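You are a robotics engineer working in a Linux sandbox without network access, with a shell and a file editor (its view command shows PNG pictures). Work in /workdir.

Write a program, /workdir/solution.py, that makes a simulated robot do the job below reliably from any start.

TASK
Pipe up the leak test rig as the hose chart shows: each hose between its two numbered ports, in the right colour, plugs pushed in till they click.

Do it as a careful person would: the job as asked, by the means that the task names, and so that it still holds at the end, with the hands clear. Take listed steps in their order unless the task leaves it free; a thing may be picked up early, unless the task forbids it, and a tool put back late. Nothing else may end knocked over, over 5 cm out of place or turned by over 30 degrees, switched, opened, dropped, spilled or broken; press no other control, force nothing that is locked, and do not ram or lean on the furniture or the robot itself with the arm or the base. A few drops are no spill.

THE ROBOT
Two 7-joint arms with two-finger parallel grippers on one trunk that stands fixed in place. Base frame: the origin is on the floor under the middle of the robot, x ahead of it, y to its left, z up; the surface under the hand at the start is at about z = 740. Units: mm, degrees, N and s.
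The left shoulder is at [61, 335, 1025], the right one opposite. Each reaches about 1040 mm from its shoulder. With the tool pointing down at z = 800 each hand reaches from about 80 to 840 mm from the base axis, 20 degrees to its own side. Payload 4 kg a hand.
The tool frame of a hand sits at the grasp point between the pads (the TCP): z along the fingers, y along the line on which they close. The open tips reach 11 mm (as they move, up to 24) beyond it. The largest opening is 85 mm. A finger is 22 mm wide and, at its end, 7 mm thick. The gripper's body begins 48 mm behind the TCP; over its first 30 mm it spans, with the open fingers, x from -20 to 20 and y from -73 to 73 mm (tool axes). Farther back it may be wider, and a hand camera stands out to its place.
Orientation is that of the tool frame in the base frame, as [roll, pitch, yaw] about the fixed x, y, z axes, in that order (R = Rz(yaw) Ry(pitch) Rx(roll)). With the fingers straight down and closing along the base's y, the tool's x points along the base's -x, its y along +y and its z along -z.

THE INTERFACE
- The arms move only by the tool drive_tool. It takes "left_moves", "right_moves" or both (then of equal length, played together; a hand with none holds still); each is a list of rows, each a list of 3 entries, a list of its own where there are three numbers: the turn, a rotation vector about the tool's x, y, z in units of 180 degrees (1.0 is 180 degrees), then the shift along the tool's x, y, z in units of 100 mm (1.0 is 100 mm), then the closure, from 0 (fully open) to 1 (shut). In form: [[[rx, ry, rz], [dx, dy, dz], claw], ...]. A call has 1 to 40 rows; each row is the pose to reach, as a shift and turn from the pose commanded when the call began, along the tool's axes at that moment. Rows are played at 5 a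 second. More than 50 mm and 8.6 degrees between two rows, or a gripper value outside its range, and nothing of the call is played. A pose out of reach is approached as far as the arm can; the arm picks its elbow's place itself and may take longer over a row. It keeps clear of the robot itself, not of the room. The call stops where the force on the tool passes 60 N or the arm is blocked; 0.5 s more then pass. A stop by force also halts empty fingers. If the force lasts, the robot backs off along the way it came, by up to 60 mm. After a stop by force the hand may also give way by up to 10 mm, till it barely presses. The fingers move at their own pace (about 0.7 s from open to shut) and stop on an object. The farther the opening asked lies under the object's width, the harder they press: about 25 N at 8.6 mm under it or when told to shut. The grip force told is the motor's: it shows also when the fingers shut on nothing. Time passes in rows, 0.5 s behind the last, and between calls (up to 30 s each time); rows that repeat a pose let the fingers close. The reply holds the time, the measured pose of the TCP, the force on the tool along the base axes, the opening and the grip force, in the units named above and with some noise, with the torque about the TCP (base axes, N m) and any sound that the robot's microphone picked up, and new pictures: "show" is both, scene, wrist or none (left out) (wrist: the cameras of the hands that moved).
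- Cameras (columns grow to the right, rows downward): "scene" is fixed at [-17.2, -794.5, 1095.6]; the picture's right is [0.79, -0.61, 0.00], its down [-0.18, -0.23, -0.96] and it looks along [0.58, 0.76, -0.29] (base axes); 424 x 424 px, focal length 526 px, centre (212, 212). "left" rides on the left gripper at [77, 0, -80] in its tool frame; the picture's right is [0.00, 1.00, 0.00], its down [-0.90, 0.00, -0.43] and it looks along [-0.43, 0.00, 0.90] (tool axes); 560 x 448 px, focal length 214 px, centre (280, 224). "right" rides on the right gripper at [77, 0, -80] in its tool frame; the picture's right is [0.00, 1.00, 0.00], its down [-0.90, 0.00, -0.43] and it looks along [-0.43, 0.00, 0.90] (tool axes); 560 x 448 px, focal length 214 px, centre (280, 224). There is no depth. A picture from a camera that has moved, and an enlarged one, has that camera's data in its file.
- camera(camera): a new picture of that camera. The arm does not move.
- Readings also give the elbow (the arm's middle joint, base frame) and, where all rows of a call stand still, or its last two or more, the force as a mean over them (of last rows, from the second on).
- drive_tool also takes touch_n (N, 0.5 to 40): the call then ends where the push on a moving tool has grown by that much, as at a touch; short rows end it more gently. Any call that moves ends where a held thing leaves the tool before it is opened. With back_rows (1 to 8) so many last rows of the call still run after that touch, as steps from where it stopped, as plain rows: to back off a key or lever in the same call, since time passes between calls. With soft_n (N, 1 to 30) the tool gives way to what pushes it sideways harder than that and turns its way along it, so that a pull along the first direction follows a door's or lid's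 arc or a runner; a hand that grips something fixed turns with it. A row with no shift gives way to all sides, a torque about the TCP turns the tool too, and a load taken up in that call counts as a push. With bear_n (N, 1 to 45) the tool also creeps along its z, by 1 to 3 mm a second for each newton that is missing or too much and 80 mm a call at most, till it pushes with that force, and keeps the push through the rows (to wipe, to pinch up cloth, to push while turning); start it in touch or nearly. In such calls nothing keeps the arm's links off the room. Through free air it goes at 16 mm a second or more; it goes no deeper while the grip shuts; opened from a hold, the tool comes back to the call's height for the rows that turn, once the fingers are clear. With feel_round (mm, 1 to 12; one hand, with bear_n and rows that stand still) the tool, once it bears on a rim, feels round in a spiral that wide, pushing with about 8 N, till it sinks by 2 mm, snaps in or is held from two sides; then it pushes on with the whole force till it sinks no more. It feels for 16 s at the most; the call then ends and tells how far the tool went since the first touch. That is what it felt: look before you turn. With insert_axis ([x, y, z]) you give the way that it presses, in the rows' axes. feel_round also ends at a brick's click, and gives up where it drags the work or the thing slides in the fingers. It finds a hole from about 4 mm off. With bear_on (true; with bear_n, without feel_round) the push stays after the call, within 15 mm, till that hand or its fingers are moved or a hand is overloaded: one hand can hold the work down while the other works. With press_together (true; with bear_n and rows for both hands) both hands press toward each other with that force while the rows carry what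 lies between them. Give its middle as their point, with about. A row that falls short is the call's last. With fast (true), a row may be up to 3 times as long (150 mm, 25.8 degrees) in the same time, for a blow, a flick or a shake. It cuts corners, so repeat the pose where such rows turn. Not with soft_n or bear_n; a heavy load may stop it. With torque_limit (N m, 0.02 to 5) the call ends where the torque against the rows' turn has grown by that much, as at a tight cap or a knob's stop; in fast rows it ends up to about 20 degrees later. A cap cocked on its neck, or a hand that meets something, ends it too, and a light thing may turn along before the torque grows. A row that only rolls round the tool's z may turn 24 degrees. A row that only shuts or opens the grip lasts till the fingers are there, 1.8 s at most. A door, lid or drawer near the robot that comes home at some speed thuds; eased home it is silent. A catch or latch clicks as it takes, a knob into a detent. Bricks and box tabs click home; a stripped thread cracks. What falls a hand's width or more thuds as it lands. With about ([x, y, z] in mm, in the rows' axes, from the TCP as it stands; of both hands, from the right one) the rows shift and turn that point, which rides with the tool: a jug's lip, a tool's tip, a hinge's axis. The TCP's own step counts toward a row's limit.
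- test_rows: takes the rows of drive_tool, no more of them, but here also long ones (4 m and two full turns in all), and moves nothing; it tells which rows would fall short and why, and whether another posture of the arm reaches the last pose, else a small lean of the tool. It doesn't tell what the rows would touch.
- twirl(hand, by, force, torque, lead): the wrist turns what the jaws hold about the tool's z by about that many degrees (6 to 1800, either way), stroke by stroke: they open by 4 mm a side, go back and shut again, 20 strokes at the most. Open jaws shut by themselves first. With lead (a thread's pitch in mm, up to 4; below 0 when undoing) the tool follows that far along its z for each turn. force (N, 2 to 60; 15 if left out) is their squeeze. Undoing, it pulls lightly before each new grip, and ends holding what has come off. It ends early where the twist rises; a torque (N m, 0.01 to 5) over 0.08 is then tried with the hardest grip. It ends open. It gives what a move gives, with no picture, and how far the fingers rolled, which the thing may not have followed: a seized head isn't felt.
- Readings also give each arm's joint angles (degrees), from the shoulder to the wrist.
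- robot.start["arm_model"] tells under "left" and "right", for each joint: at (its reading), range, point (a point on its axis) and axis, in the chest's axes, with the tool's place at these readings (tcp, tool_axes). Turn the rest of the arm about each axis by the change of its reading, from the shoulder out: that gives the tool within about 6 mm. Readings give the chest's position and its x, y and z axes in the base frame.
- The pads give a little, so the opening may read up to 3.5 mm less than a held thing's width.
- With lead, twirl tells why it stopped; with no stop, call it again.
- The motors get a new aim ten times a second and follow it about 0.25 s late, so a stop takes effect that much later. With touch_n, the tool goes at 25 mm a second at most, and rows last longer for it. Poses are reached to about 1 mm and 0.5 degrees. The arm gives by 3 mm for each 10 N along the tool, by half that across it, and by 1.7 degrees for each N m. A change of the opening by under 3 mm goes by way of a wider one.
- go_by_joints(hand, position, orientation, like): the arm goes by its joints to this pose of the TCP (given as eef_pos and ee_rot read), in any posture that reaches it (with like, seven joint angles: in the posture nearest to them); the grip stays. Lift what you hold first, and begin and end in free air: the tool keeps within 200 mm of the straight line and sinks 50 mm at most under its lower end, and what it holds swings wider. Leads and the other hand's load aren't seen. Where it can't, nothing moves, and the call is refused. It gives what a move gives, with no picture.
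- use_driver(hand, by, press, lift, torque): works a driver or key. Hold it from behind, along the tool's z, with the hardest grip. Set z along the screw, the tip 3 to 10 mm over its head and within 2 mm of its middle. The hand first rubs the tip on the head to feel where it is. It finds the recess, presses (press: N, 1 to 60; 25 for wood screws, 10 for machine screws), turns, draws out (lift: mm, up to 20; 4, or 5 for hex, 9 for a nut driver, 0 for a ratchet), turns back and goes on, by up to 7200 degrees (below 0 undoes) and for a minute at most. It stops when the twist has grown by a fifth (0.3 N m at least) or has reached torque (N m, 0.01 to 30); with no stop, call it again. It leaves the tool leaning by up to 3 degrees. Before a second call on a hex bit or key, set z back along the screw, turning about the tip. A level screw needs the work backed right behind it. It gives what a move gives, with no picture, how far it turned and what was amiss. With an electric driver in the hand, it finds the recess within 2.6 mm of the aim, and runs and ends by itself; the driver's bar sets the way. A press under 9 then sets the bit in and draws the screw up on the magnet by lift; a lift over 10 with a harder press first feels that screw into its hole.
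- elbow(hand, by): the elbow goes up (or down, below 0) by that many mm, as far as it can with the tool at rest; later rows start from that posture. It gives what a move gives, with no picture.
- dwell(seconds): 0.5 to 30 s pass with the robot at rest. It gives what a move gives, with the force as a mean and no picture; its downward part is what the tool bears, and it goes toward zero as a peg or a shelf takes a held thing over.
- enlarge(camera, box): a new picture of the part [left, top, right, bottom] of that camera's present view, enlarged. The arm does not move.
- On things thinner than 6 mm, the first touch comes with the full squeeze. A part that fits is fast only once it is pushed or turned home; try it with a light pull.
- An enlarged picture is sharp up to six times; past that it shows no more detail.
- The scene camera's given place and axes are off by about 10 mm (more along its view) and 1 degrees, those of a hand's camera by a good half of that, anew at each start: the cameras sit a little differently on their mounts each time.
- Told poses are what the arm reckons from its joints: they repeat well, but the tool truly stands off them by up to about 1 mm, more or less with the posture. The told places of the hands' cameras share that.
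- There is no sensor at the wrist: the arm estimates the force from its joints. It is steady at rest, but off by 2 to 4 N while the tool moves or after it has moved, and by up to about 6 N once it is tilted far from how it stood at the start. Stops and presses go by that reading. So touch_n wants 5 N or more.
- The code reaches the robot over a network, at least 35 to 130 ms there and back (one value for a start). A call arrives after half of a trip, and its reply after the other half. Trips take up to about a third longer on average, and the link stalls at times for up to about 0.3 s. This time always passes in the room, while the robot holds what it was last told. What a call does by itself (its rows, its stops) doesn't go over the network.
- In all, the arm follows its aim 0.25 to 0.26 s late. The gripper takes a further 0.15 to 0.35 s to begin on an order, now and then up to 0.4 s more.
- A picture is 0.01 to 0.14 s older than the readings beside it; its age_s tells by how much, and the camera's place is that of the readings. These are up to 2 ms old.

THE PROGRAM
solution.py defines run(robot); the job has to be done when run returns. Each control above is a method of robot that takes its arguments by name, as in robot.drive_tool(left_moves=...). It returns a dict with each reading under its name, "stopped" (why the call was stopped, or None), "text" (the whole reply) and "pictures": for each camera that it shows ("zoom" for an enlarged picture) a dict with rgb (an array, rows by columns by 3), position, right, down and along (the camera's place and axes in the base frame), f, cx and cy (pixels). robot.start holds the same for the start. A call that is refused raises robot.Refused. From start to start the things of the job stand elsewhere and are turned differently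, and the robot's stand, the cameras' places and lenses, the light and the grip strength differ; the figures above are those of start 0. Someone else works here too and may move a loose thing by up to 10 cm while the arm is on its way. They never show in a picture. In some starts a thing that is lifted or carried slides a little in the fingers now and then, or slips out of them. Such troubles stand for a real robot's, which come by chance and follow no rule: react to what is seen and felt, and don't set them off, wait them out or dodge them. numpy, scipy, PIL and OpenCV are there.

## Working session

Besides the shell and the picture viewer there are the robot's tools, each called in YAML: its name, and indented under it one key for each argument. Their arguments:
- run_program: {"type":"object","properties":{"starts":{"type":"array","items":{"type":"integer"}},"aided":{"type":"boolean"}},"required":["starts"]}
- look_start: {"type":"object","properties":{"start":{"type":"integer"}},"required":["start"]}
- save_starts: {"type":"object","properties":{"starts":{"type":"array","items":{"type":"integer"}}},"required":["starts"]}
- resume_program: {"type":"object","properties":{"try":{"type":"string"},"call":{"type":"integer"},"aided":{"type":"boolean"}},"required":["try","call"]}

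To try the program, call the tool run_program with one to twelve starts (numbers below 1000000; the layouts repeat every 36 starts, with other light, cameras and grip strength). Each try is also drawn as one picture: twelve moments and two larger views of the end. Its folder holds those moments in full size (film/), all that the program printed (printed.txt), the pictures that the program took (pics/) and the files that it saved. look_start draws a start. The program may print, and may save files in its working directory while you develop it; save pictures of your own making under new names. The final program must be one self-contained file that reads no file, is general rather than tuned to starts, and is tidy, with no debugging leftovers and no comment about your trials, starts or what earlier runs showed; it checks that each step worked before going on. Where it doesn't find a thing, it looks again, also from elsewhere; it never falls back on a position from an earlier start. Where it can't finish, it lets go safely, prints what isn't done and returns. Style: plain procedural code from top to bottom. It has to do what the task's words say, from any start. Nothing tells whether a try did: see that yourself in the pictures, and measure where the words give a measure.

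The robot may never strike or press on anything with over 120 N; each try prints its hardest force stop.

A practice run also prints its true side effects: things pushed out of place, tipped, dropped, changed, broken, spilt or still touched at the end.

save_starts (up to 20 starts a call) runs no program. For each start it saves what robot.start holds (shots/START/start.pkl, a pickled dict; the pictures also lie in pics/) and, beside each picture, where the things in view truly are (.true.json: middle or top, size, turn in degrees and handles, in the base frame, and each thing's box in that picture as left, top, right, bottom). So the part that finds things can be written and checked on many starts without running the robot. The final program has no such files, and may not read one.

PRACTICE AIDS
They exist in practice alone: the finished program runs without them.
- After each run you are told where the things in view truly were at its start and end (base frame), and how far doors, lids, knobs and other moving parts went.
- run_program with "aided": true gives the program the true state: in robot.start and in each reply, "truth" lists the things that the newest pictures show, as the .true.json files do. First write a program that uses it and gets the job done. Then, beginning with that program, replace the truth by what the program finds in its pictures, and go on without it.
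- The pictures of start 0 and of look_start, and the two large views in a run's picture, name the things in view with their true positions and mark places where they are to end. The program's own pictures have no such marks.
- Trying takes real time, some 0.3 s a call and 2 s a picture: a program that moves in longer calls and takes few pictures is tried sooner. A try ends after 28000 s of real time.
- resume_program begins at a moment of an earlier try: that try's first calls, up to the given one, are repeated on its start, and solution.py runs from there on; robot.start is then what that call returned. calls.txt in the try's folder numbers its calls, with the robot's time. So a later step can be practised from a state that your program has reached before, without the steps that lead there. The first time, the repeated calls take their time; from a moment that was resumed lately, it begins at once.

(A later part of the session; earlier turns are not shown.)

```bash
cd /workdir; cat src/60_grasps.py src/70_handling.py
```

```text
# ---------------------------------------------------------------- grasps

CAMERA_BOX = np.array([77.0, 0, -80]) + 18 * np.array(list(itertools.product((1, -1), repeat=3)))


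def spare_reach(hand, place, axes):
    """How much farther the arm could stretch with the tool at this pose."""
    return 730 - np.linalg.norm(place - 310 * axes[:, 2] - SHOULDER[hand])


def half_sizes(rise, opening):
    """Half the width and half the span of the hand, so far up from its finger tips."""
    return (np.interp(rise, [36, 38, 98, 102], [11, 20, 20, 45]),
            opening / 2 + np.interp(rise, [6, 9, 50], [8, 12, 31]))


def room_for(grasp, balls):
    """The least gap between the hand, with what is between its fingers, and the balls."""
    local = (balls[:, :3] - grasp["place"]) @ grasp["axes"]
    rise = TIPS - local[:, 2]
    width, span = half_sizes(rise + balls[:, 3], grasp["opening"])
    gaps = np.c_[np.abs(local[:, 0]) - width, np.abs(local[:, 1]) - span, -rise]
    gaps = np.linalg.norm(np.maximum(gaps, 0), axis=1) + np.minimum(gaps.max(1), 0)
    return np.min(gaps - balls[:, 3], initial=20)


def clear_of_fixtures(grasp):
    """Whether the hand keeps off the bench, the rig and what stands beside the rig's stretch of bench."""
    rise = np.array([0.0, 9, 25, 38, 50, 75, 102, 150])
    width, span = half_sizes(rise, grasp["opening"])
    corners = [np.c_[a * width, b * span, TIPS - rise] for a in (1, -1) for b in (1, -1)]
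    back, left, height = bench_place(grasp["place"] + np.concatenate(corners + [CAMERA_BOX]) @ grasp["axes"].T)
    beyond = np.abs(left) - bench_place(RIG["ports"][0])[1]
    at_rig = (back < np.where(height < 10, 9, 3)) & (height < 85) & (beyond < 60)
    at_bench = (height < 0.5) & (back < EDGE + 8)
    return not np.any(at_rig | at_bench | ((beyond > 185) & (height < 80)))


def priced(grasp, balls, price):
    """The grasp with its room, and its price raised where it is tight or like one that came to nothing."""
    room = room_for(grasp, balls)
    misses = sum(np.linalg.norm(grasp["point"] - point) < 12 for point in MISSED)
    return dict(grasp, room=room, price=price + 1.5 * max(3.5 - room, 0) + 5 * misses)


def plug_grasps(scene, plug):
    """Ways to grip a plug, the best first. Fingers that come down twisted turn the plug as they shut."""
    frame = plug_axes(plug["nose"])
    local = (scene["balls"][:, :3] - plug["middle"]) @ frame
    own = (np.abs(local[:, 0] - 3) < 27.5) & (np.abs(local[:, 1:]).max(1) < 7.1) & (scene["balls"][:, 3] < 3)
    own |= np.linalg.norm(local - [-BODY - CONE - 5, 0, 0], axis=1) < 7
    balls = scene["balls"][~own & (np.linalg.norm(local, axis=1) < 130)]
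    pitch = np.degrees(np.arcsin(plug["nose"][2]))
    marks = plug["middle"] + np.mgrid[-12:13:4, -5:6:10, 0:1].reshape(3, -1).T @ frame.T
    grasps = []
    for along, depth, (opening, twist), lean, roll in itertools.product(
            (-3, 1, -7, -11), (4, 1.5, -1), ((26, 0), (20, 0), (30, 20), (30, -20)), (LEAN, 25, 35), (0, -12, 12)):
        axes, point = frame @ attitude(twist, lean, roll), plug_points(plug, along)
        grasp = {"axes": axes, "opening": opening, "place": point - (TIPS - depth) * axes[:, 2],
                 "point": point, "marks": marks, "colour": plug["colour"], "widths": (12, 18.5)}
        if -30 < lean + pitch < 40 and clear_of_fixtures(grasp):
            grasps.append(priced(grasp, balls, abs(along + 3) / 6 + (4 - depth) / 3 + abs(26 - opening) / 5
                                 + (lean - LEAN) / 10 + abs(roll) / 8 + abs(twist) / 20))
    return sorted((grasp for grasp in grasps if grasp["room"] > 0 and grasp["price"] < 10),
                  key=lambda grasp: grasp["price"])


def hose_grasps(scene, hose, wanted, spread, leans):
    """Ways to grip a hose within spread of its point number wanted: the two best for each way of
    holding the hand. One that leans grips with the corners of its fingers and leaves a bend as it is."""
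    points = hose["points"]
    grasps = {kind: [] for kind in itertools.product((0, 180), leans)}
    for index in range(max(wanted - spread, 3), min(wanted + spread + 1, len(points) - 3)):
        point, tangent = points[index], unit(points[index + 2] - points[index - 2])
        back, _, height = bench_place(point)
        depth = min(7.0, height - 0.8) if back < EDGE + 35 else 7.0
        near = scene["balls"][np.linalg.norm(scene["balls"][:, :3] - point, axis=1) < 110]
        balls = near[cKDTree(points[max(index - 5, 0):index + 6]).query(near[:, :3])[0] > 2.9]
        for opening, (flip, lean) in itertools.product((20, 14), grasps):
            axes = attitude(heading(tangent) + flip, lean)
            grasp = {"axes": axes, "opening": opening, "point": point, "index": index, "tangent": tangent,
                     "place": point - depth * UP - axes @ [11 * np.sign(lean), 0, TIPS],
                     "marks": points[index - 2:index + 3], "colour": hose["colour"], "widths": (2.5, 8.5)}
            if abs(tangent[2]) < 0.8 and (back < EDGE or depth > 0) and clear_of_fixtures(grasp):
                grasp = priced(grasp, balls, abs(index - wanted) / 4 + (20 - opening) / 4
                               + abs(abs(lean) - leans[0]) / 15)
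                grasps[flip, lean] += [grasp] * bool(grasp["room"] > -1)
    return [grasp for kind in grasps.values() for grasp in sorted(kind, key=lambda grasp: grasp["price"])[:2]]


def over(grasp, gap):
    """The pose from which the hand goes straight down its fingers to a grasp."""
    return grasp["place"] - gap * grasp["axes"][:, 2], grasp["axes"]


def lifted_off(pose):
    """Where the hand goes, above all hoses, when it has let go at a pose."""
    place, axes = pose
    return at_height(place - 60 * axes[:, 2], max(175, place[2] - TABLE + 45)), axes


def is_like(pose, other):
    return np.linalg.norm(pose[0] - other[0]) < 20 and angle_between(pose[1], other[1]) < 9


def in_reach(robot, hand, poses):
    """Whether the arm can go from where it is through these poses."""
    counts = [int(angle_between(a[1], b[1]) / 45) + 1 + int(np.linalg.norm(a[0] - b[0]) / 120)
              for a, b in zip([tool_pose(hand)] + poses, poses)]
    try:
        return "short" not in robot.test_rows(**{hand + "_moves": rows_through(hand, poses, counts)})["text"]
    except robot.Refused:
        return False


def make_room(robot, hand, places):
    """Put the other hand aside, so that this one can work at these places."""
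    other = HANDS[1 - HANDS.index(hand)]
    aside = max(330, max(SIDE[other] * bench_place(np.array(places))[1]) + 380)
    if SIDE[other] * bench_place(tool_pose(other)[0])[1] < aside - 30:
        hover(robot, [on_bench(260, SIDE[each] * (170 if each == hand else aside), 240) for each in HANDS])


def best_plan(robot, plans):
    """Of plans (grasp, poses that follow it), the cheapest that an arm can carry out, with its hand."""
    options = []
    for grasp, poses in plans:
        path = [over(grasp, 135), over(grasp, 0)] + poses + [lifted_off(poses[-1])]
        wound = max(abs(heading(np.cross(axes[:, 1], UP))) for _, axes in path)
        for hand in HANDS:
            spare = min(spare_reach(hand, *pose) for pose in path)
            across = max(-SIDE[hand] * place[1] for place, _ in path)
            if spare > 0 and wound < 150:
                price = grasp["price"] + max(25 - spare, 0) / 25 + across / 300 + max(wound - 100, 0) / 40
                options.append((price, hand, grasp, path))
    refused = []
    for _, hand, grasp, path in sorted(options, key=lambda option: option[0]):
        if len(refused) < 30 and not any(hand == arm and is_like(path[1], old[1]) and is_like(path[-2], old[-2])
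                                         for arm, old in refused):
            make_room(robot, hand, [place for place, _ in path])
            if in_reach(robot, hand, path + [(path[-1][0], attitude())]):
                return hand, grasp, path[2:-1]
            refused.append((hand, path))
    return None


# ---------------------------------------------------------------- handling

def is_still_there(robot, hand, grasp):
    """Whether the hand, hovering over a grasp, sees what it is to grip."""
    view = look(robot, hand)
    shown = cv2.dilate(purity(view["rgb"], grasp["colour"]), np.ones((3, 3)))
    return np.mean(sample(shown, project(view, grasp["marks"])) > 0.2) > 0.55


def holds(hand, grasp):
    return grasp["widths"][0] < READINGS[hand + "_grip_width"] < grasp["widths"][1]


def grip(robot, hand, grasp):
    """Go down to a grasp and shut the fingers. True if they hold what they should."""
    OPENING[hand] = grasp["opening"]
    if not move(robot, hand, over(grasp, 135)) or not move(robot, hand, over(grasp, 45), step=32, rest=1):
        return False
    if not is_still_there(robot, hand, grasp):
        return False
    move(robot, hand, over(grasp, 20), over(grasp, 0), step=5, touch_n=9)
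    short = (grasp["place"] - tool_pose(hand)[0]) @ grasp["axes"][:, 2]
    if short > 5:
        return False
    if READINGS["stopped"]:
        move(robot, hand, over(grasp, max(short, 0) + 1.5))
    set_opening(robot, hand, 0)
    return holds(hand, grasp)


def let_go(robot, hand, opening=24):
    """Open the fingers and lift the hand clear."""
    if OPENING[hand] < 10:
        set_opening(robot, hand, opening)
    place, axes = tool_pose(hand)
    move(robot, hand, (place - 15 * axes[:, 2], axes), (place - 40 * axes[:, 2], axes), lifted_off((place, axes)))
    OPENING[hand] = 85


def carry(robot, plan):
    """Grip as planned and go through the plan's poses, letting a hose that hangs free come to rest
    before it is lowered. True if the hand arrives with its load."""
    hand, grasp, poses = plan
    heights = np.array([place[2] - TABLE for place, _ in poses])
    top = np.flatnonzero(heights > heights.max() - 1)[-1]
    arrived = grip(robot, hand, grasp)
    if arrived and heights[top] > 200:
        arrived = move(robot, hand, *poses[:top + 1], step=36, ease=True)
        READINGS.update(robot.dwell(seconds=2.5))
        poses = poses[top + 1:]
    if arrived and move(robot, hand, *poses, step=24, rest=1, ease=True) and holds(hand, grasp):
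        return True
    MISSED.append(grasp["point"])
    return False


def seen_from(pose, plug):
    """A plug in the axes of a tool at this pose."""
    return dict(plug, middle=(plug["middle"] - pose[0]) @ pose[1], nose=plug["nose"] @ pose[1])


def centred(held):
    """A held plug as it lies when the fingers have shut on it."""
    return dict(held, middle=held["middle"] * [1, 0, 1], nose=unit(held["nose"] * [1, 0, 1]))


def placed_plug(hand, held):
    place, axes = tool_pose(hand)
    return dict(held, middle=place + axes @ held["middle"], nose=axes @ held["nose"])


def tool_for(held, middle, pitch=0.0):
    """The tool's pose that has the held plug at middle, pointing at the rig with its nose up by pitch."""
    nose = turn(-pitch * RIG["left"]) @ RIG["ahead"]
    axes = plug_axes(nose) @ plug_axes(held["nose"], np.cross(held["nose"], [0, 1, 0])).T
    return middle - axes @ held["middle"], axes


def before_port(port, gap):
    """Where a plug's middle is when its nose is gap short of the port."""
    return port - (BODY + NOSE + gap) * RIG["ahead"]


def inspect_held(robot, hand, held, grey):
    """Measure how a plug sits in the fingers, where it may have slid; gives it and the picture.
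    The picture tells little of its distance, so a plug that shows where it should is taken to be as far."""
    plug = placed_plug(hand, centred(held))
    plug["roll"] = 30 * (READINGS[hand + "_grip_width"] > 15.3)
    view = look_closely(robot, hand, np.array([280, 280]), 3.5, grey)
    side = tool_pose(hand)[1][:, 1]
    fits = []
    for along, rise, pitch in itertools.product((0, -8, 8), (0, -6, 6), (0, -18, 18)):
        nose = turn(pitch * side) @ plug["nose"]
        guess = dict(plug, middle=plug_points(plug, along) + rise * UP, nose=nose)
        fits.append(fit_plug([view], guess, (6, 3, 1.5, 0.8), np.cross(nose, side), (3, 1, 3, 10, 8, 0.2)))
        if fits[-1]["support"] > 0.7:
            break
    best = max(fits, key=lambda fit: fit["support"] + 0.1 * (fit is fits[0]))
    ray, slide = unit(plug["middle"] - camera_pose(view)[0]), best["middle"] - plug["middle"]
    if abs(slide @ np.cross(ray, side)) < 2.5:
        best["middle"] = best["middle"] - (slide @ ray) * unit(best["middle"] - camera_pose(view)[0])
    return seen_from(tool_pose(hand), best), view


def insert(robot, hand, grasp, held, number, grey):
    """Push the held plug into a port till it clicks; where it meets the rim, try a little off."""
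    port = RIG["ports"][number]
    for lift, aside in ((1.5, 0), (1.5, 0), (-1.5, 0), (4.5, 0), (-4.5, 0), (1.5, 2.5), (1.5, -2.5)):
        for _ in range(3):
            held, view = inspect_held(robot, hand, held, grey)
            ready = tool_for(held, before_port(port, 14))
            if angle_between(ready[1], tool_pose(hand)[1]) < 6:
                break
            move(robot, hand, ready, step=8, rest=1)
        pixel = ring_pixel(view, port, RIG["left"], 4)
        if pixel is not None:
            port = meet_plane(view, pixel, port, RIG["ahead"])
        aim = port + lift * UP + aside * RIG["left"]
        if not move(robot, hand, tool_for(held, before_port(aim, 5)), step=6, rest=1) or not holds(hand, grasp):
            return False
        move(robot, hand, tool_for(held, before_port(aim, -NOSE - 16)), step=3, touch_n=24)
        if "snap" in READINGS["text"]:
            return True
        move(robot, hand, tool_for(held, before_port(port, 14)), step=8, rest=1)
        if not holds(hand, grasp):
            return False
    return False
```

```bash
cd /workdir; cat src/80_steps.py src/90_job.py; cat dev.py mk.sh brief.sh tv.py xr.py
```

```text
# ---------------------------------------------------------------- steps of the job

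def lane_of(port):
    return bench_place(RIG["ports"][port])[1]


def course_of(hose):
    """Points along a hose and its plugs."""
    return np.concatenate([hose["points"]] + [plug_points(plug, np.arange(-20, 31, 5.0)) for plug in hose["plugs"]])


def clearance(points, hoses):
    """How far each of the points is from the nearest of the hoses, seen from above."""
    taken = np.concatenate([course_of(hose) for hose in hoses] + [UP[None]])
    return cKDTree(taken[:, :2]).query(points[..., :2])[0]


def other_hoses(scene, hose):
    return [other for other in scene["hoses"] if other is not hose]


def seen_from_plug(hose, plug):
    """The hose with its points counted from this plug."""
    return hose if plug is hose["plugs"][0] else dict(hose, points=hose["points"][::-1], plugs=hose["plugs"][::-1])


def hose_pose(grasp, point, swing):
    """The tool's pose that has the gripped spot of a hose at point, turned by the rotation swing."""
    return point + swing @ (grasp["place"] - grasp["point"]), swing @ grasp["axes"]


def turn_onto(direction, wanted, most=180):
    """The turn about the upright, by most degrees at most, that gives a direction the wanted heading."""
    return turn(UP * np.clip((heading(wanted) - heading(direction) + 180) % 360 - 180, -most, most))


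def hanging_route(plug, lane):
    """A plug's route, as (middle, pitch), on which its hose hangs free and then sets down in a lane."""
    back, left, _ = bench_place(plug["middle"])
    return [(on_bench(np.clip(back, 90, 130), left, 200), 5), (on_bench(100, left, 335), 15),
            (on_bench(70, lane, 335), 15), (on_bench(70, lane, 305), 15), (on_bench(100, lane, 190), 5)]


def plug_plans(scene, plug, route):
    """Plans to grip a plug, take it clear of the rig and then along a route."""
    plans = []
    for grasp in plug_grasps(scene, plug):
        held = centred(seen_from(over(grasp, 0), plug))
        back, _, height = bench_place(plug["middle"])
        clear = grasp["place"] - max(55 - back, 0) * RIG["ahead"] + (0 if "port" in plug else 5) * UP
        poses = [(clear, grasp["axes"]), (clear + max(60 - height, 0) * UP, grasp["axes"])]
        plans.append((grasp, poses + [tool_for(held, middle, pitch) for middle, pitch in route]))
    return plans


def leg_plans(scene, hose, plug, route):
    """Plans to grip the hose behind a plug, turn the plug towards the rig and take it along a route.
    High up the plug hangs under the hand; low down it trails in front of it."""
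    plans = []
    for grasp, most in itertools.product(hose_grasps(scene, seen_from_plug(hose, plug), 4, 20, (0, 20, -20)),
                                         (100, 45)):
        behind = BODY + CONE + STRIDE * grasp["index"]
        swing = turn_onto(-grasp["tangent"], RIG["ahead"], most)
        lifted = at_height(grasp["point"], max(grasp["point"][2] - TABLE + 15, 45))
        poses = [hose_pose(grasp, lifted - max(50 - bench_place(plug["middle"])[0], 0) * RIG["ahead"], np.eye(3))]
        for middle, _ in route:
            share = np.interp(middle[2] - TABLE, (45, 300), (1, 0.25))
            poses.append(hose_pose(grasp, middle - behind * (share * RIG["ahead"] + 0.7 * (1 - share) * UP), swing))
        plans.append((dict(grasp, price=grasp["price"] + (100 - most) / 50), poses))
    return plans


def plug_in(robot, scene, plug, port, landing=None):
    """Take a plug to a port and push it home. With a landing, the whole hose is lifted clear of the others
    and its far end is laid down in front of that port. False if the plug cannot be got at."""
    back, left, _ = bench_place(plug["middle"])
    lane = lane_of(port)
    if landing is None:
        route = [(on_bench(max(back, 60), left, 70), 0)]
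    else:
        drop = lane_of(landing) + 50
        route = hanging_route(plug, drop) + [(on_bench(100, (drop + lane) / 2, 110), 0)]
    route += [(on_bench(55, lane, 70), 0), (before_port(RIG["ports"][port], 14), 0)]
    plan = best_plan(robot, plug_plans(scene, plug, route))
    if plan is None:
        return False
    hand, grasp, _ = plan
    held = seen_from(over(grasp, 0), plug)
    grey = scene["views"][HANDS.index(hand)]["grey"]
    if carry(robot, plan) and not insert(robot, hand, grasp, held, port, grey):
        held = centred(held)
        move(robot, hand, tool_for(held, on_bench(70, lane, 45)), tool_for(held, on_bench(90, lane, 28)), step=20)
    let_go(robot, hand)
    return True


def shift(robot, plans):
    """Carry out the best of the plans and let go. False if none of them is possible."""
    plan = best_plan(robot, plans)
    if plan is not None:
        carry(robot, plan)
        let_go(robot, plan[0], plan[1]["widths"][0] + 14)
    return plan is not None


def unplug(robot, scene, plug):
    """Pull a plug out of its port and lay it down."""
    return shift(robot, plug_plans(scene, plug, [(on_bench(100, lane_of(plug["port"]), 28), 0)]))


def free_lanes(scene, hose, busy):
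    """The three best lanes along the bench's front edge in which to park a hose, each with its price.
    Lanes to the right of busy have work going on in front of them."""
    lanes = np.arange(lane_of(-1) - 55, lane_of(0) + 105, 10)
    strips = on_bench(np.arange(205, 421, 15)[:, None], lanes[:, None, None], 0)
    prices = (np.maximum(58 - clearance(strips, other_hoses(scene, hose)), 0).mean(1) / 3 + 0.7 * (lanes < busy)
              + np.abs(lanes - bench_place(hose["points"])[1].mean()) / 250)
    best = []
    for price, lane in sorted(zip(prices, lanes)):
        if len(best) < 3 and all(abs(lane - other) > 45 for other, _ in best):
            best.append((lane, price))
    return best


def left_plug(hose):
    """The plug from which a hose that lies flat bends to the right; None if its bend stands on edge."""
    bend = hose["points"][len(hose["points"]) // 2 - 12:][:25]
    normal = unit(np.cross(bend[:-1] - bend.mean(0), bend[1:] - bend.mean(0)).sum(0))
    return hose["plugs"][int(normal[2] < 0)] if abs(normal[2]) > 0.6 else None


def park(robot, scene, hose, busy):
    """Lift a flat hose by the middle of its bend till it hangs free, and lay it down at the bench's front
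    edge, out of the way of the fitted hoses. Its plugs set down early and trail, so that none goes over."""
    if left_plug(hose) is None:
        return False
    middle = len(hose["points"]) // 2
    bend, ends = hose["points"][middle], np.mean([plug["middle"] for plug in hose["plugs"]], axis=0)
    back, left, _ = bench_place(0.8 * ends + 0.2 * bend)
    plans = []
    for grasp, (lane, price), (depth, tilt), side in itertools.product(
            hose_grasps(scene, hose, middle, 4, (30, -30, 15, -15, 0)), free_lanes(scene, hose, busy),
            ((415, 0), (415, 18), (395, 30)), (1, -1)):
        swing = turn_onto(grasp["tangent"], side * RIG["left"])
        way = [(0.7 * grasp["point"] + 0.3 * ends + 130 * UP, np.eye(3)),
               (on_bench(np.clip(back, 90, 190), left, 280), np.eye(3))]
        way += [(on_bench(depth - short, lane, height), turn(tilt * part * RIG["left"]) @ swing)
                for short, height, part in ((305, 280, 0), (295, 225, 0), (205, 160, 0),
                                            (115, 115, 0.5), (45, 62, 1), (0, 14, 1))]
        if unit(swing @ (ends - bend)) @ RIG["ahead"] > 0.5:
            plans.append((dict(grasp, price=grasp["price"] + price + tilt / 20),
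                          [hose_pose(grasp, *pose) for pose in way]))
    return shift(robot, plans)


def lay_out(robot, scene, hose):
    """Lift a loose hose by one end till it hangs free, and lay it down again, wide open, where there is room."""
    lanes = np.arange(lane_of(-1) + 40, lane_of(0) + 45, 10)
    patch = on_bench(*np.mgrid[70:221:15, -90:1:15, 0:1].reshape(3, -1, 1)).reshape(11, 7, 3)
    crowding = np.maximum(30 - clearance(patch + lanes[:, None, None, None] * RIG["left"], other_hoses(scene, hose)), 0)
    moved = np.abs(lanes - max(bench_place(plug["middle"])[1] for plug in hose["plugs"]))
    lane = lanes[np.argmin(crowding.mean((1, 2)) + crowding[:, 1:6, -1].mean(1) + moved / 200 + 2 * (moved < 15))]
    plans = []
    for plug in hose["plugs"]:
        route = hanging_route(plug, lane - 110) + [(on_bench(105, lane - 10, 90), 0), (on_bench(115, lane, 15), 0)]
        plans += leg_plans(scene, hose, plug, route)
    return shift(robot, plans)


def lay_open(robot, scene, hose, plug):
    """Grip a half fitted hose behind its free plug, and lay that plug in the open, facing the rig."""
    ends = seen_from_plug(hose, plug)
    others = other_hoses(scene, hose) + [{"points": ends["points"][45:], "plugs": ends["plugs"][1:]}]
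    spots = on_bench(*np.mgrid[70:221:10, -400:441:10, 8:9].reshape(3, -1, 1))
    gaps = clearance(spots[:, None] + np.arange(-40, 31, 10)[:, None] * RIG["ahead"], others).min(1)
    costs = np.linalg.norm(spots - plug["middle"], axis=1) / 50 + np.maximum(38 - gaps, 0) / 4
    spot = spots[np.argmin(costs + 9 * (np.linalg.norm(spots - ends["plugs"][1]["middle"], axis=1) > 220))]
    return shift(robot, leg_plans(scene, hose, plug, [(at_height(spot, 45), 0), (at_height(spot, 15), 0)]))


# ---------------------------------------------------------------- what to do next

def lies_on(upper, lower):
    """Whether one hose crosses over another."""
    first, second = course_of(upper), course_of(lower)
    distances, nearest = cKDTree(second[:, :2]).query(first[:, :2])
    rises = (first[:, 2] - second[nearest, 2])[distances < 4]
    return upper is not lower and np.sum(np.clip(rises, -6, 6)) > 3


def topmost(hose, loose):
    """The loose hose that is on top of the heap in which this one lies."""
    for _ in loose:
        hose = next((other for other in loose if lies_on(other, hose)), hose)
    return hose


def is_in_front(hose, first, last):
    """Whether a hose lies where one that is fitted between these ports is going to lie."""
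    back, left, _ = bench_place(course_of(hose))
    return np.any((back < LOOP_DEPTH) & (left < lane_of(first) + 15) & (left > lane_of(last) - 35))


def misplaced(scene, links):
    """The plugs that stick in ports where they must not stay."""
    wrong = []
    for (colour, a, b), hose in itertools.product(links, scene["hoses"]):
        ports = [plug.get("port") for plug in hose["plugs"]] + [None]
        for own, mate in ((a, b), (b, a)):
            if own in ports:
                other_end = ports[1 - ports.index(own)]
                crossed = other_end != mate and (other_end is not None or mate in scene["seated"])
                if hose["colour"] != colour or (crossed and hose["margin"] > 8):
                    wrong.append(scene["seated"][own])
    return sorted(wrong, key=lambda plug: -plug["port"])


def clear_away(robot, scene, hose, busy):
    """Park a hose, or lay it flat so that it can be parked."""
    return park(robot, scene, hose, busy) or lay_out(robot, scene, hose)


def finish_link(robot, scene, loose, fitted, port):
    """Take the other end of the hose whose plug is fitted to its port; failing that, take the hose off again."""
    hose = next(hose for hose in scene["hoses"] if any(plug is fitted for plug in hose["plugs"]))
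    upper = topmost(hose, loose)
    return any(plug_in(robot, scene, plug, port)
               or (upper is not hose and clear_away(robot, scene, upper, lane_of(port)))
               or lay_open(robot, scene, hose, plug)
               for plug in hose["plugs"] if "port" not in plug) or unplug(robot, scene, fitted)


def begin_link(robot, scene, loose, link, idle):
    """Plug the first end of a hose in. Unless that has come to nothing for long, first clear away
    what lies on the hose or in front of its ports."""
    colour, a, b = link
    landing = min(b + 2, PORTS - 1) if b + 1 in scene["seated"] else b
    busy = lane_of(a) + 40
    own = sorted((hose for hose in loose if hose["colour"] == colour), key=lambda hose: (
        not is_in_front(hose, a, landing), topmost(hose, loose) is not hose, -bench_place(hose["points"])[1].mean()))
    for hose in own:
        in_the_way = [other for other in loose if idle < 7 and other is not hose
                      and (lies_on(other, hose) or is_in_front(other, a, landing))]
        if any(clear_away(robot, scene, each, busy) for other in in_the_way for each in (topmost(other, loose), other)):
            return True
        first = left_plug(hose)
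        if ((first and plug_in(robot, scene, first, a, landing)) or lay_out(robot, scene, hose)
                or park(robot, scene, hose, busy)):
            return True
    return False


def open_links(scene, links):
    """The links that are not yet made as the chart shows them."""
    wrong = [plug["port"] for plug in misplaced(scene, links)]
    home = [port for port, plug in scene["seated"].items() if plug["out"] < 4.5 and port not in wrong]
    return [link for link in links if link[1] not in home or link[2] not in home]


def take_step(robot, scene, links, idle):
    """Do the next thing that brings the job on. False if nothing could be done."""
    seated = scene["seated"]
    free = [hose for hose in scene["hoses"] if not any("port" in plug for plug in hose["plugs"])]
    loose = [hose for hose in free if len(hose["plugs"]) == 2]
    if any(lay_out(robot, scene, hose) for hose in free if len(hose["plugs"]) == 1):
        return True
    if len(scene["plugs"]) == PORTS and any(unplug(robot, scene, plug) for plug in misplaced(scene, links)):
        return True
    if any(plug_in(robot, scene, plug, port) for port, plug in seated.items() if plug["out"] >= 4.5):
        return True
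    for _, a, b in links:
        if (a in seated) != (b in seated):
            return finish_link(robot, scene, loose, *((seated[a], b) if a in seated else (seated[b], a)))
    return any(begin_link(robot, scene, loose, link, idle) for link in open_links(scene, links)[:1])


def look_over(robot, links, before, idle):
    """Survey the bench; where a plug is missing or a hose is hard to follow, again from other places."""
    scenes = []
    for shift in np.roll([0, 40, -40], -idle):
        scenes.append(survey(robot, links, before, shift))
        if len(scenes[-1]["plugs"]) == PORTS and all(hose["margin"] > 8 for hose in scenes[-1]["hoses"]):
            break
    return max(reversed(scenes), key=lambda scene: len(scene["plugs"]))


def pipe_up(robot, links):
    """Look and act in turns till all links are made, or till nothing has come of many turns."""
    scene, most, idle = None, 0, 0
    while idle < 16:
        scene = look_over(robot, links, scene, idle)
        if not open_links(scene, links):
            return
        most, idle = (len(scene["seated"]), 0) if len(scene["seated"]) > most else (most, idle + 1)
        take_step(robot, scene, links, idle)
    raise Unfinished("no hose is made between ports " + ", ".join(
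        "%d and %d (%s)" % (a + 1, b + 1, colour) for colour, a, b in open_links(scene, links)))


def run(robot):
    READINGS.update(robot.start)
    try:
        measure_rig(robot)
        pipe_up(robot, sorted(read_chart(robot), key=lambda link: link[1]))
        print("All hoses are plugged in as the chart shows.")
    except (Unfinished, robot.Refused) as reason:
        for hand in HANDS:
            if OPENING[hand] < 85:
                let_go(robot, hand)
        print("Not done:", reason)


# ---- development hooks
import os as _os, pickle as _pickle, time as _time
np.set_printoptions(precision=1, suppress=True, linewidth=200)
_T0 = _time.time()
def say(*a):
    with open('say.txt', 'a') as f: print(f"[{READINGS.get('time', 0):.0f}]", *a, file=f)
def pack(v):
    w = {k: v[k] for k in ('hand', 'grey', 'tool', 'told', 'f', 'centre')}
    w['png'] = cv2.imencode('.png', np.clip(v['rgb'] * v['grey'] + .5, 0, 255).astype(np.uint8))[1]
    return w
_N = [0]
def keep(name, views=(), **more):
    _N[0] += 1
    name = '%03d_%s' % (_N[0], name)
    _pickle.dump(dict(views=[pack(v) for v in views], MOUNT=MOUNT, RIG=RIG, time=READINGS.get('time'), **more), open(name + '.pkl', 'wb'))
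    return name
def _extra():
    return [l[:150] for l in READINGS['text'].split('\n') if not l.startswith(('left_', 'right_', 'chest', 'time')) and 'joints allow' not in l and l.strip()]
_move_hands = move_hands
def move_hands(robot, goals, *a, **k):
    ok = _move_hands(robot, goals, *a, **k)
    if k.get('touch_n', 0) > 15:
        h = next(iter(goals)); say('  push', 'S' if 'snap' in READINGS['text'] else 'x', round(float((goals[h][-1][0] - tool_pose(h)[0]) @ RIG['ahead']) - 16, 1), 'F%.0f' % READINGS[h + '_ft_force'][0], '' if READINGS['stopped'] else 'nostop')
    elif not ok:
        say('  short', {h: (np.round(bench_place(g[0]) if RIG else g[0]).tolist(), (tool_pose(h)[0] - g[0]).round(1).tolist(), round(float(angle_between(tool_pose(h)[1], g[1])), 1), READINGS[h + '_ft_force']) for h, g in ((h, p[-1]) for h, p in goals.items())}, _extra())
    elif 'heard' in READINGS['text']: say('  heard', _extra())
    return ok
def pl(p):
    b = bench_place(p['middle'])
    return f"{p['colour'][0]}({b[0]:.0f},{b[1]:.0f},{b[2]:.0f} y{heading(p['nose']):.0f} p{np.degrees(np.arcsin(p['nose'][2])):.0f} {p['score']:.2f}/{p['support']:.2f})" if 'port' not in p else f"{p['colour'][0]}#{p['port'] + 1}(out{p['out']:.1f} {p['score']:.2f}/{p['support']:.2f})"
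_understand = understand
def understand(views, links, before=None):
    sc = _understand(views, links, before)
    name = keep('scene', views, scene={k: v for k, v in sc.items() if k != 'views'}, links=links)
    say(name, 'plugs', len(sc['plugs']), 'seated', [p + 1 for p in sc['seated']], f'real {_time.time() - _T0:.0f} cpu {_time.process_time():.0f}')
    for h in sc['hoses']:
        if not all(p['still'] for p in h['plugs']): say('     ', _hs(h), f"m{h['margin']:.0f}")
    return sc
_inspect_held = inspect_held
def inspect_held(robot, hand, held, grey):
    new, view = _inspect_held(robot, hand, held, grey)
    name = keep('held', [view], before=held, after=new)
    fr = plug_axes(held['nose'], np.cross(held['nose'], [0, 1, 0]))
    say(' ', name, 'shift', (new['middle'] - held['middle']) @ fr, 'turn', np.degrees(new['nose'] @ fr)[1:], f"sup {new['support']:.2f} w {READINGS[hand + '_grip_width']}")
    return new, view
_grip = grip
def grip(robot, hand, grasp):
    w = _grip(robot, hand, grasp)
    ax = grasp['axes']
    say('  grip', hand, np.round(bench_place(grasp['point'])), f"i{grasp.get('index')} yaw {heading(np.cross(ax[:, 1], UP)):.0f} tilt {np.degrees(np.arccos(-ax[2, 2])):.0f} open {grasp['opening']} room {grasp['room']:.1f} price {grasp['price']:.1f} -> {w} {READINGS[hand + '_grip_width']}")
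    return w
_is_still_there = is_still_there
def is_still_there(robot, hand, grasp):
    ok = _is_still_there(robot, hand, grasp)
    if not ok: say('  NOT THERE', keep('hover', [look(robot, hand)], grasp=grasp))
    return ok
_in_reach = in_reach
def in_reach(robot, hand, poses):
    class R:
        Refused = robot.Refused
        def test_rows(self, **k):
            try: r = robot.test_rows(**k)
            except robot.Refused as e:
                say('   refused', str(e)[:200]); raise
            if 'short' in r['text']: say('   noreach', hand, f"yaw {heading(np.cross(poses[0][1][:, 1], UP)):.0f}", r['text'][:150].replace('\n', ' '))
            return r
    return _in_reach(R(), hand, poses)
def _wrap(name, tell):
    f = globals()[name]
    def g(robot, *a):
        say(name.upper(), tell(*a)); r = f(robot, *a)
        if not r: say('  ->', name, r)
        return r
    globals()[name] = g
_hs = lambda h: ' '.join(pl(p) for p in h['plugs'])
_wrap('plug_in', lambda sc, p, port, landing=None: f"{pl(p)} -> {port + 1}")
_wrap('unplug', lambda sc, p: pl(p))
_wrap('park', lambda sc, h, b: _hs(h))
_wrap('lay_out', lambda sc, h: _hs(h))
_wrap('lay_open', lambda sc, h, p: pl(p))
_carry = carry
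def carry(robot, plan):
    ok = _carry(robot, plan)
    if ok and plan[1].get('index'): say('  to', np.round(bench_place(plan[2][-1][0])))
    if not ok: say('  CARRY FAILED', READINGS[plan[0] + '_grip_width'], _extra())
    return ok
def snap(robot, name, box=None):
    r = robot.enlarge(camera='scene', box=box)['pictures']['zoom'] if box else robot.camera(camera='scene')['pictures']['scene']
    _N[0] += 1
    cv2.imwrite('%03d_%s.png' % (_N[0], name), np.asarray(r['rgb'])[..., ::-1])
#!/bin/bash
cd /workdir; cat src/*.py dev.py "$@" > solution.py; python3 -m pyflakes solution.py 2>/dev/null; python3 -c "import ast;ast.parse(open('solution.py').read())"
#!/bin/bash
# short log of a run dir
grep -v -E "^\[[0-9]+\]       |_held|noreach" $1/say.txt | sed -E 's/ real [0-9]+ cpu [0-9]+//; s/ [0-9]\.[0-9]{2}\/[0-9]\.[0-9]{2}\)/)/g; s/seated \[([^]]*)\]/s[\1]/; s/, / /g; s/  +/ /g; s/iNone //; s/\. / /g; s/ -> True / w/; s/_scene plugs/:/; s/grip (l|r)[a-z]+/\1/; s/open /o/; s/room /r/; s/price /p/; s/tilt /t/; s/yaw /y/' | python3 -c "
import sys,re
out=''
for l in sys.stdin:
    l=l.strip(); t,_,r=l.partition(' ')
    m=re.match(r'(\d+): (\d+) s\[(.*)\]',r)
    if m: out+='\n'+t+' #'+m[1]+(' !'+m[2] if m[2]!='16' else '')+' s%d'%len(m[3].split())
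    else: out+=' '+r[:${2:-130}]
print(out)"
"""tv.py cols run/start:n:left[:half] ... -> v/m.png  top views with traces"""
from offl import *
def topview(f,left,half=170,k=1.25,trace=True,back=(-15,430)):
    d=load(f); sc=d['scene']
    c=on_bench(200,left,0)
    vs=[v for v in d['views'] if camera_pose(v)[0][2]>1020] or d['views']
    v=min(vs,key=lambda v:np.linalg.norm((camera_pose(v)[0]-c)[:2]))
    b,l=np.mgrid[back[0]:back[1]:1/k,left+half:left-half:-1/k]
    im=sample(v['rgb'],project(v,on_bench(b[...,None],l[...,None],6)))
    im=np.clip(im[...,::-1]*125,0,255).astype('u1').copy()
    def px(p):
        q=meet_plane(v,project(v,p),(TABLE+6)*UP,UP); B,L,_=bench_place(q); return (int(16*k*(left+half-L)),int(16*k*(B-back[0])))
    if trace:
      for h in sc['hoses']:
        for a in h['points'][::2]:
            col=cv2.applyColorMap(np.uint8([[np.clip((a[2]-740)*5+90,0,255)]]),cv2.COLORMAP_JET)[0,0].tolist()
            cv2.circle(im,px(a),14,(255,255,255) if abs(a[2]-743)<5 else (0,0,0) if a[2]<740 else (0,255,0),-1,cv2.LINE_AA,4)
      for p in sc['plugs']:
        cv2.line(im,px(plug_points(p,-16)),px(plug_points(p,30)),(255,255,255),1,cv2.LINE_AA,4)
    cv2.putText(im,f.split('/')[1][4:]+' '+f.split('/')[2][:3],(3,im.shape[0]-6),0,0.5,(255,255,255),1)
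    return im
if __name__=='__main__':
    ims=[]
    for a in sys.argv[2:]:
        r,s,n,left,*rest=a.split(':')
        for m in n.split(','):
            ims.append(topview(f'runs/{int(r):03d}_start{s}/{int(m):03d}_scene.pkl',float(left),*map(float,rest)))
    mont(ims,'v/m.png',int(sys.argv[1]),1.0)

import glob as _glob
def run(robot):
    READINGS.update(robot.start)
    t = robot.start['time']
    path, steps = min(eval(open('/workdir/v/resume.txt').read()), key=lambda e: abs(e[0] - t))[1:]
    d = _pickle.load(open(sorted(_glob.glob('/workdir/runs/%s/*_scene.pkl' % path))[0], 'rb'))
    MOUNT.update(d['MOUNT']); RIG.update(d['RIG'])
    scene = None
    for k in range(steps + 1):
        scene = look_over(robot, d['links'], scene, 0)
        if k < steps and open_links(scene, d['links']): take_step(robot, scene, d['links'], 0)
```

```bash
cd /workdir; ./brief.sh runs/021_start3 150; python3 tv.py 3 021:3:12,13,21:30
```

```text
[34] #001 s0 PARK b(64,267,10 y-0 p1) b(64,222,9 y-0 p2) l [246 245 2.] i34 y90 t30 o20 r6.0 p0.7 w5.6 to [415 413 39.]
[76] #002 s0 PLUG_IN y(160,364,9 y16 p1) -> 1 l [163 363 9.] y16 t16 o26 r11.0 p0.0 w14.0 push S -5.0 F-2
[120] #004 s1 PLUG_IN y(90,206,9 y-48 p2) -> 3 l [ 92 208 8.] y-48 t17 o26 r11.5 p0.0 w14.0 push S -1.2 F-0
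[157] #006 s2 PARK b(139,63,8 y-2 p-1) b(147,-0,9 y-10 p-3) l [322 51 7.] i34 y85 t30 o20 r6.0 p1.3 w5.2 to [415 188 34.]
[202] #007 s2 PLUG_IN y(127,110,11 y12 p8) -> 2 -> plug_in False LAY_OUT y(137,132,10 y40 p-0) y(127,110,11 y12 p8) l [222 61 13.] i17 y40 t0 o20 r4.4 p3.2 w5.2 to [224 116 32.]
[242] #008 s2 PLUG_IN y(111,115,9 y1 p-1) -> 2 l [114 115 9.] y1 t14 o26 r19.9 p0.0 w14.0 push S -5.2 F-3
[288] #010 s3 PLUG_IN y(84,166,8 y-42 p1) -> 4 l [ 86 168 8.] y-42 t16 o26 r19.2 p0.0 w14.0 push S -4.1 F-22 nostop short {'left': ([32.0 199.0 175.0] [8.0 0.9 1.5] 1.7 [0.1 2.5 -0.1])} []
[327] #012 s4 PARK r(69,-19,9 y51 p-1) r(51,-47,11 y16 p7) r [ 213 -109 8.] i38 y73 t30 o20 r3.9 p2.0 w5.6 to [415 -12 34.]
[370] #013 s4 PLUG_IN b(234,443,9 y1 p2) -> 5 l [237 443 9.] y1 t17 o26 r17.1 p0.0 w14.0 push S -5.7 F-22 nostop short {'left': ([31.0 157.0 175.0] [7.5 1.7 1.5] 1.8 [0.1 5.0 -0.9])} []
[416] #015 s5 PLUG_IN b(117,-5,9 y-65 p-1) -> 9 l [118 -2 9.] y-65 t14 o26 r20.0 p0.0 w14.4 push S -2.0 F4
[456] #017 s6 PLUG_IN b(63,-133,8 y-22 p1) -> 6 r [ 66 -132 8.] y-22 t16 o26 r10.7 p0.0 w14.0 push S -5.6 F-20 nostop short {'right': ([30.0 112.0 175.0] [7.8 -0.7 1.8] 1.5 [1.4 0.7 -1.7])} []
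[502] #019 s7 PLUG_IN b(118,-48,8 y-59 p-1) -> 8 r [120 -45 8.] y-59 t14 o26 r8.9 p0.0 w14.4 push S -5.3 F-20 nostop short {'right': ([27.0 23.0 175.0] [7.3 -1.5 1.6] 1.6 [2.0 0.8 -1.0])} []
[540] #021 s8 PARK r(242,68,8 y40 p4) r(308,131,10 y60 p11) r [375 -39 -10.] i30 y1 t15 o20 r3.5 p3.0 w5.2 to [415 -63 33.] heard ['heard: thud thud thud']
[586] #022 !14 s8
[600] #023 !14 s8
[614] #024 !14 s8 PLUG_IN b(234,222,8 y1 p0) -> 7 l [237 222 8.] y1 t15 o26 r17.9 p0.0 w14.0 push S -4.9 F-24 nostop short {'left': ([27.0 62.0 175.0] [8.2 1.5 3.0] 1.4 [0.4 3.9 1.2])} []
[657] #026 !14 s9
[672] #027 !14 s9
[688] #028 !14 s9 PLUG_IN b(115,-86,7 y-58 p-0) -> 10 r [116 -84 7.] y-58 t15 o26 r19.9 p0.0 w14.0 push S -5.2 F-18 nostop short {'right': ([28.0 -66.0 175.0] [6.9 -0.8 0.3] 2.1 [3.5 1.1 -0.4])} []
[726] #030 !14 s10
[742] #031 !14 s10
[756] #032 !14 s10 PLUG_IN r(153,-232,8 y-17 p1) -> 11 r [ 156 -232 8.] y-17 t16 o26 r11.7 p0.0 w14.0 push S -4.4 F-19 nostop short {'right': ([31.0 -108.0 175.0] [6.8 1.1 2.3] 2.0 [2.4 2.1 -1.3])} []
[803] #034 !14 s11
[818] #035 !14 s11
[836] #036 !14 s11 PLUG_IN r(118,-256,9 y-61 p2) -> 14 r [ 119 -253 9.] y-61 t17 o26 r19.9 p0.0 w14.0 push S -4.4 F-19 nostop short {'right': ([31.0 -245.0 175.0] [8.3 -0.1 2.0] 1.6 [1.6 2.3 0.0])} []
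[876] #038 !14 s12
[890] #039 !14 s12
[905] #040 !14 s12 PLUG_IN r(95,-330,8 y35 p2) -> 12 r [ 98 -332 8.] y35 t17 o26 r11.1 p0.0 w14.0 push S -5.6 F-18 nostop short {'right': ([32.0 -156.0 175.0] [6.4 0.7 2.3] 1.8 [1.6 0.8 -1.2])} []
[953] #042 !14 s13
[967] #043 !14 s13
[982] #044 !14 s13 PLUG_IN r(119,-301,8 y-57 p2) -> 15 r [ 121 -298 8.] y-57 t17 o26 r19.8 p0.0 w14.0 push S -3.3 F-20 nostop short {'right': ([33.0 -287.0 175.0] [8.8 -0.2 2.0] 1.7 [1.7 1.3 -0.3])} []
[1022] #046 !14 s14
[1037] #047 !14 s14
[1050] #048 !14 s14
[1065] #049 !14 s14
[1081] #050 !14 s14
[1096] #051 !14 s14
[1112] #052 !14 s14
[1127] #053 !14 s14
[1140] #054 !14 s14
[1156] #055 !14 s14
[1171] #056 !14 s14
[1186] #057 !14 s14
[1200] #058 !14 s14
[1214] #059 !14 s14
[1228] #060 !14 s14
[1243] #061 !14 s14
[1258] #062 !14 s14
[1272] #063 !14 s14
[1287] #064 !14 s14
[1301] #065 !14 s14
[1315] #066 !14 s14
[1330] #067 !14 s14
[1344] #068 !14 s14
[1360] #069 !14 s14
[1376] #070 !14 s14
[1390] #071 !14 s14
[1404] #072 !14 s14
[1419] #073 !14 s14
[1432] #074 !14 s14
[1447] #075 !14 s14
[1462] #076 !14 s14
[1478] #077 !14 s14
[1493] #078 !14 s14
[1507] #079 !14 s14
[1522] #080 !14 s14
[1537] #081 !14 s14
[1552] #082 !14 s14
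[1568] #083 !14 s14
[1583] #084 !14 s14
[1597] #085 !14 s14
[1611] #086 !14 s14
[1625] #087 !14 s14
[1639] #088 !14 s14
[1654] #089 !14 s14
[1668] #090 !14 s14
[1684] #091 !14 s14
[1698] #092 !14 s14
[1714] #093 !14 s14
[1727] #094 !14 s14
[1741] #095 !14 s14
[1756] #096 !14 s14
```

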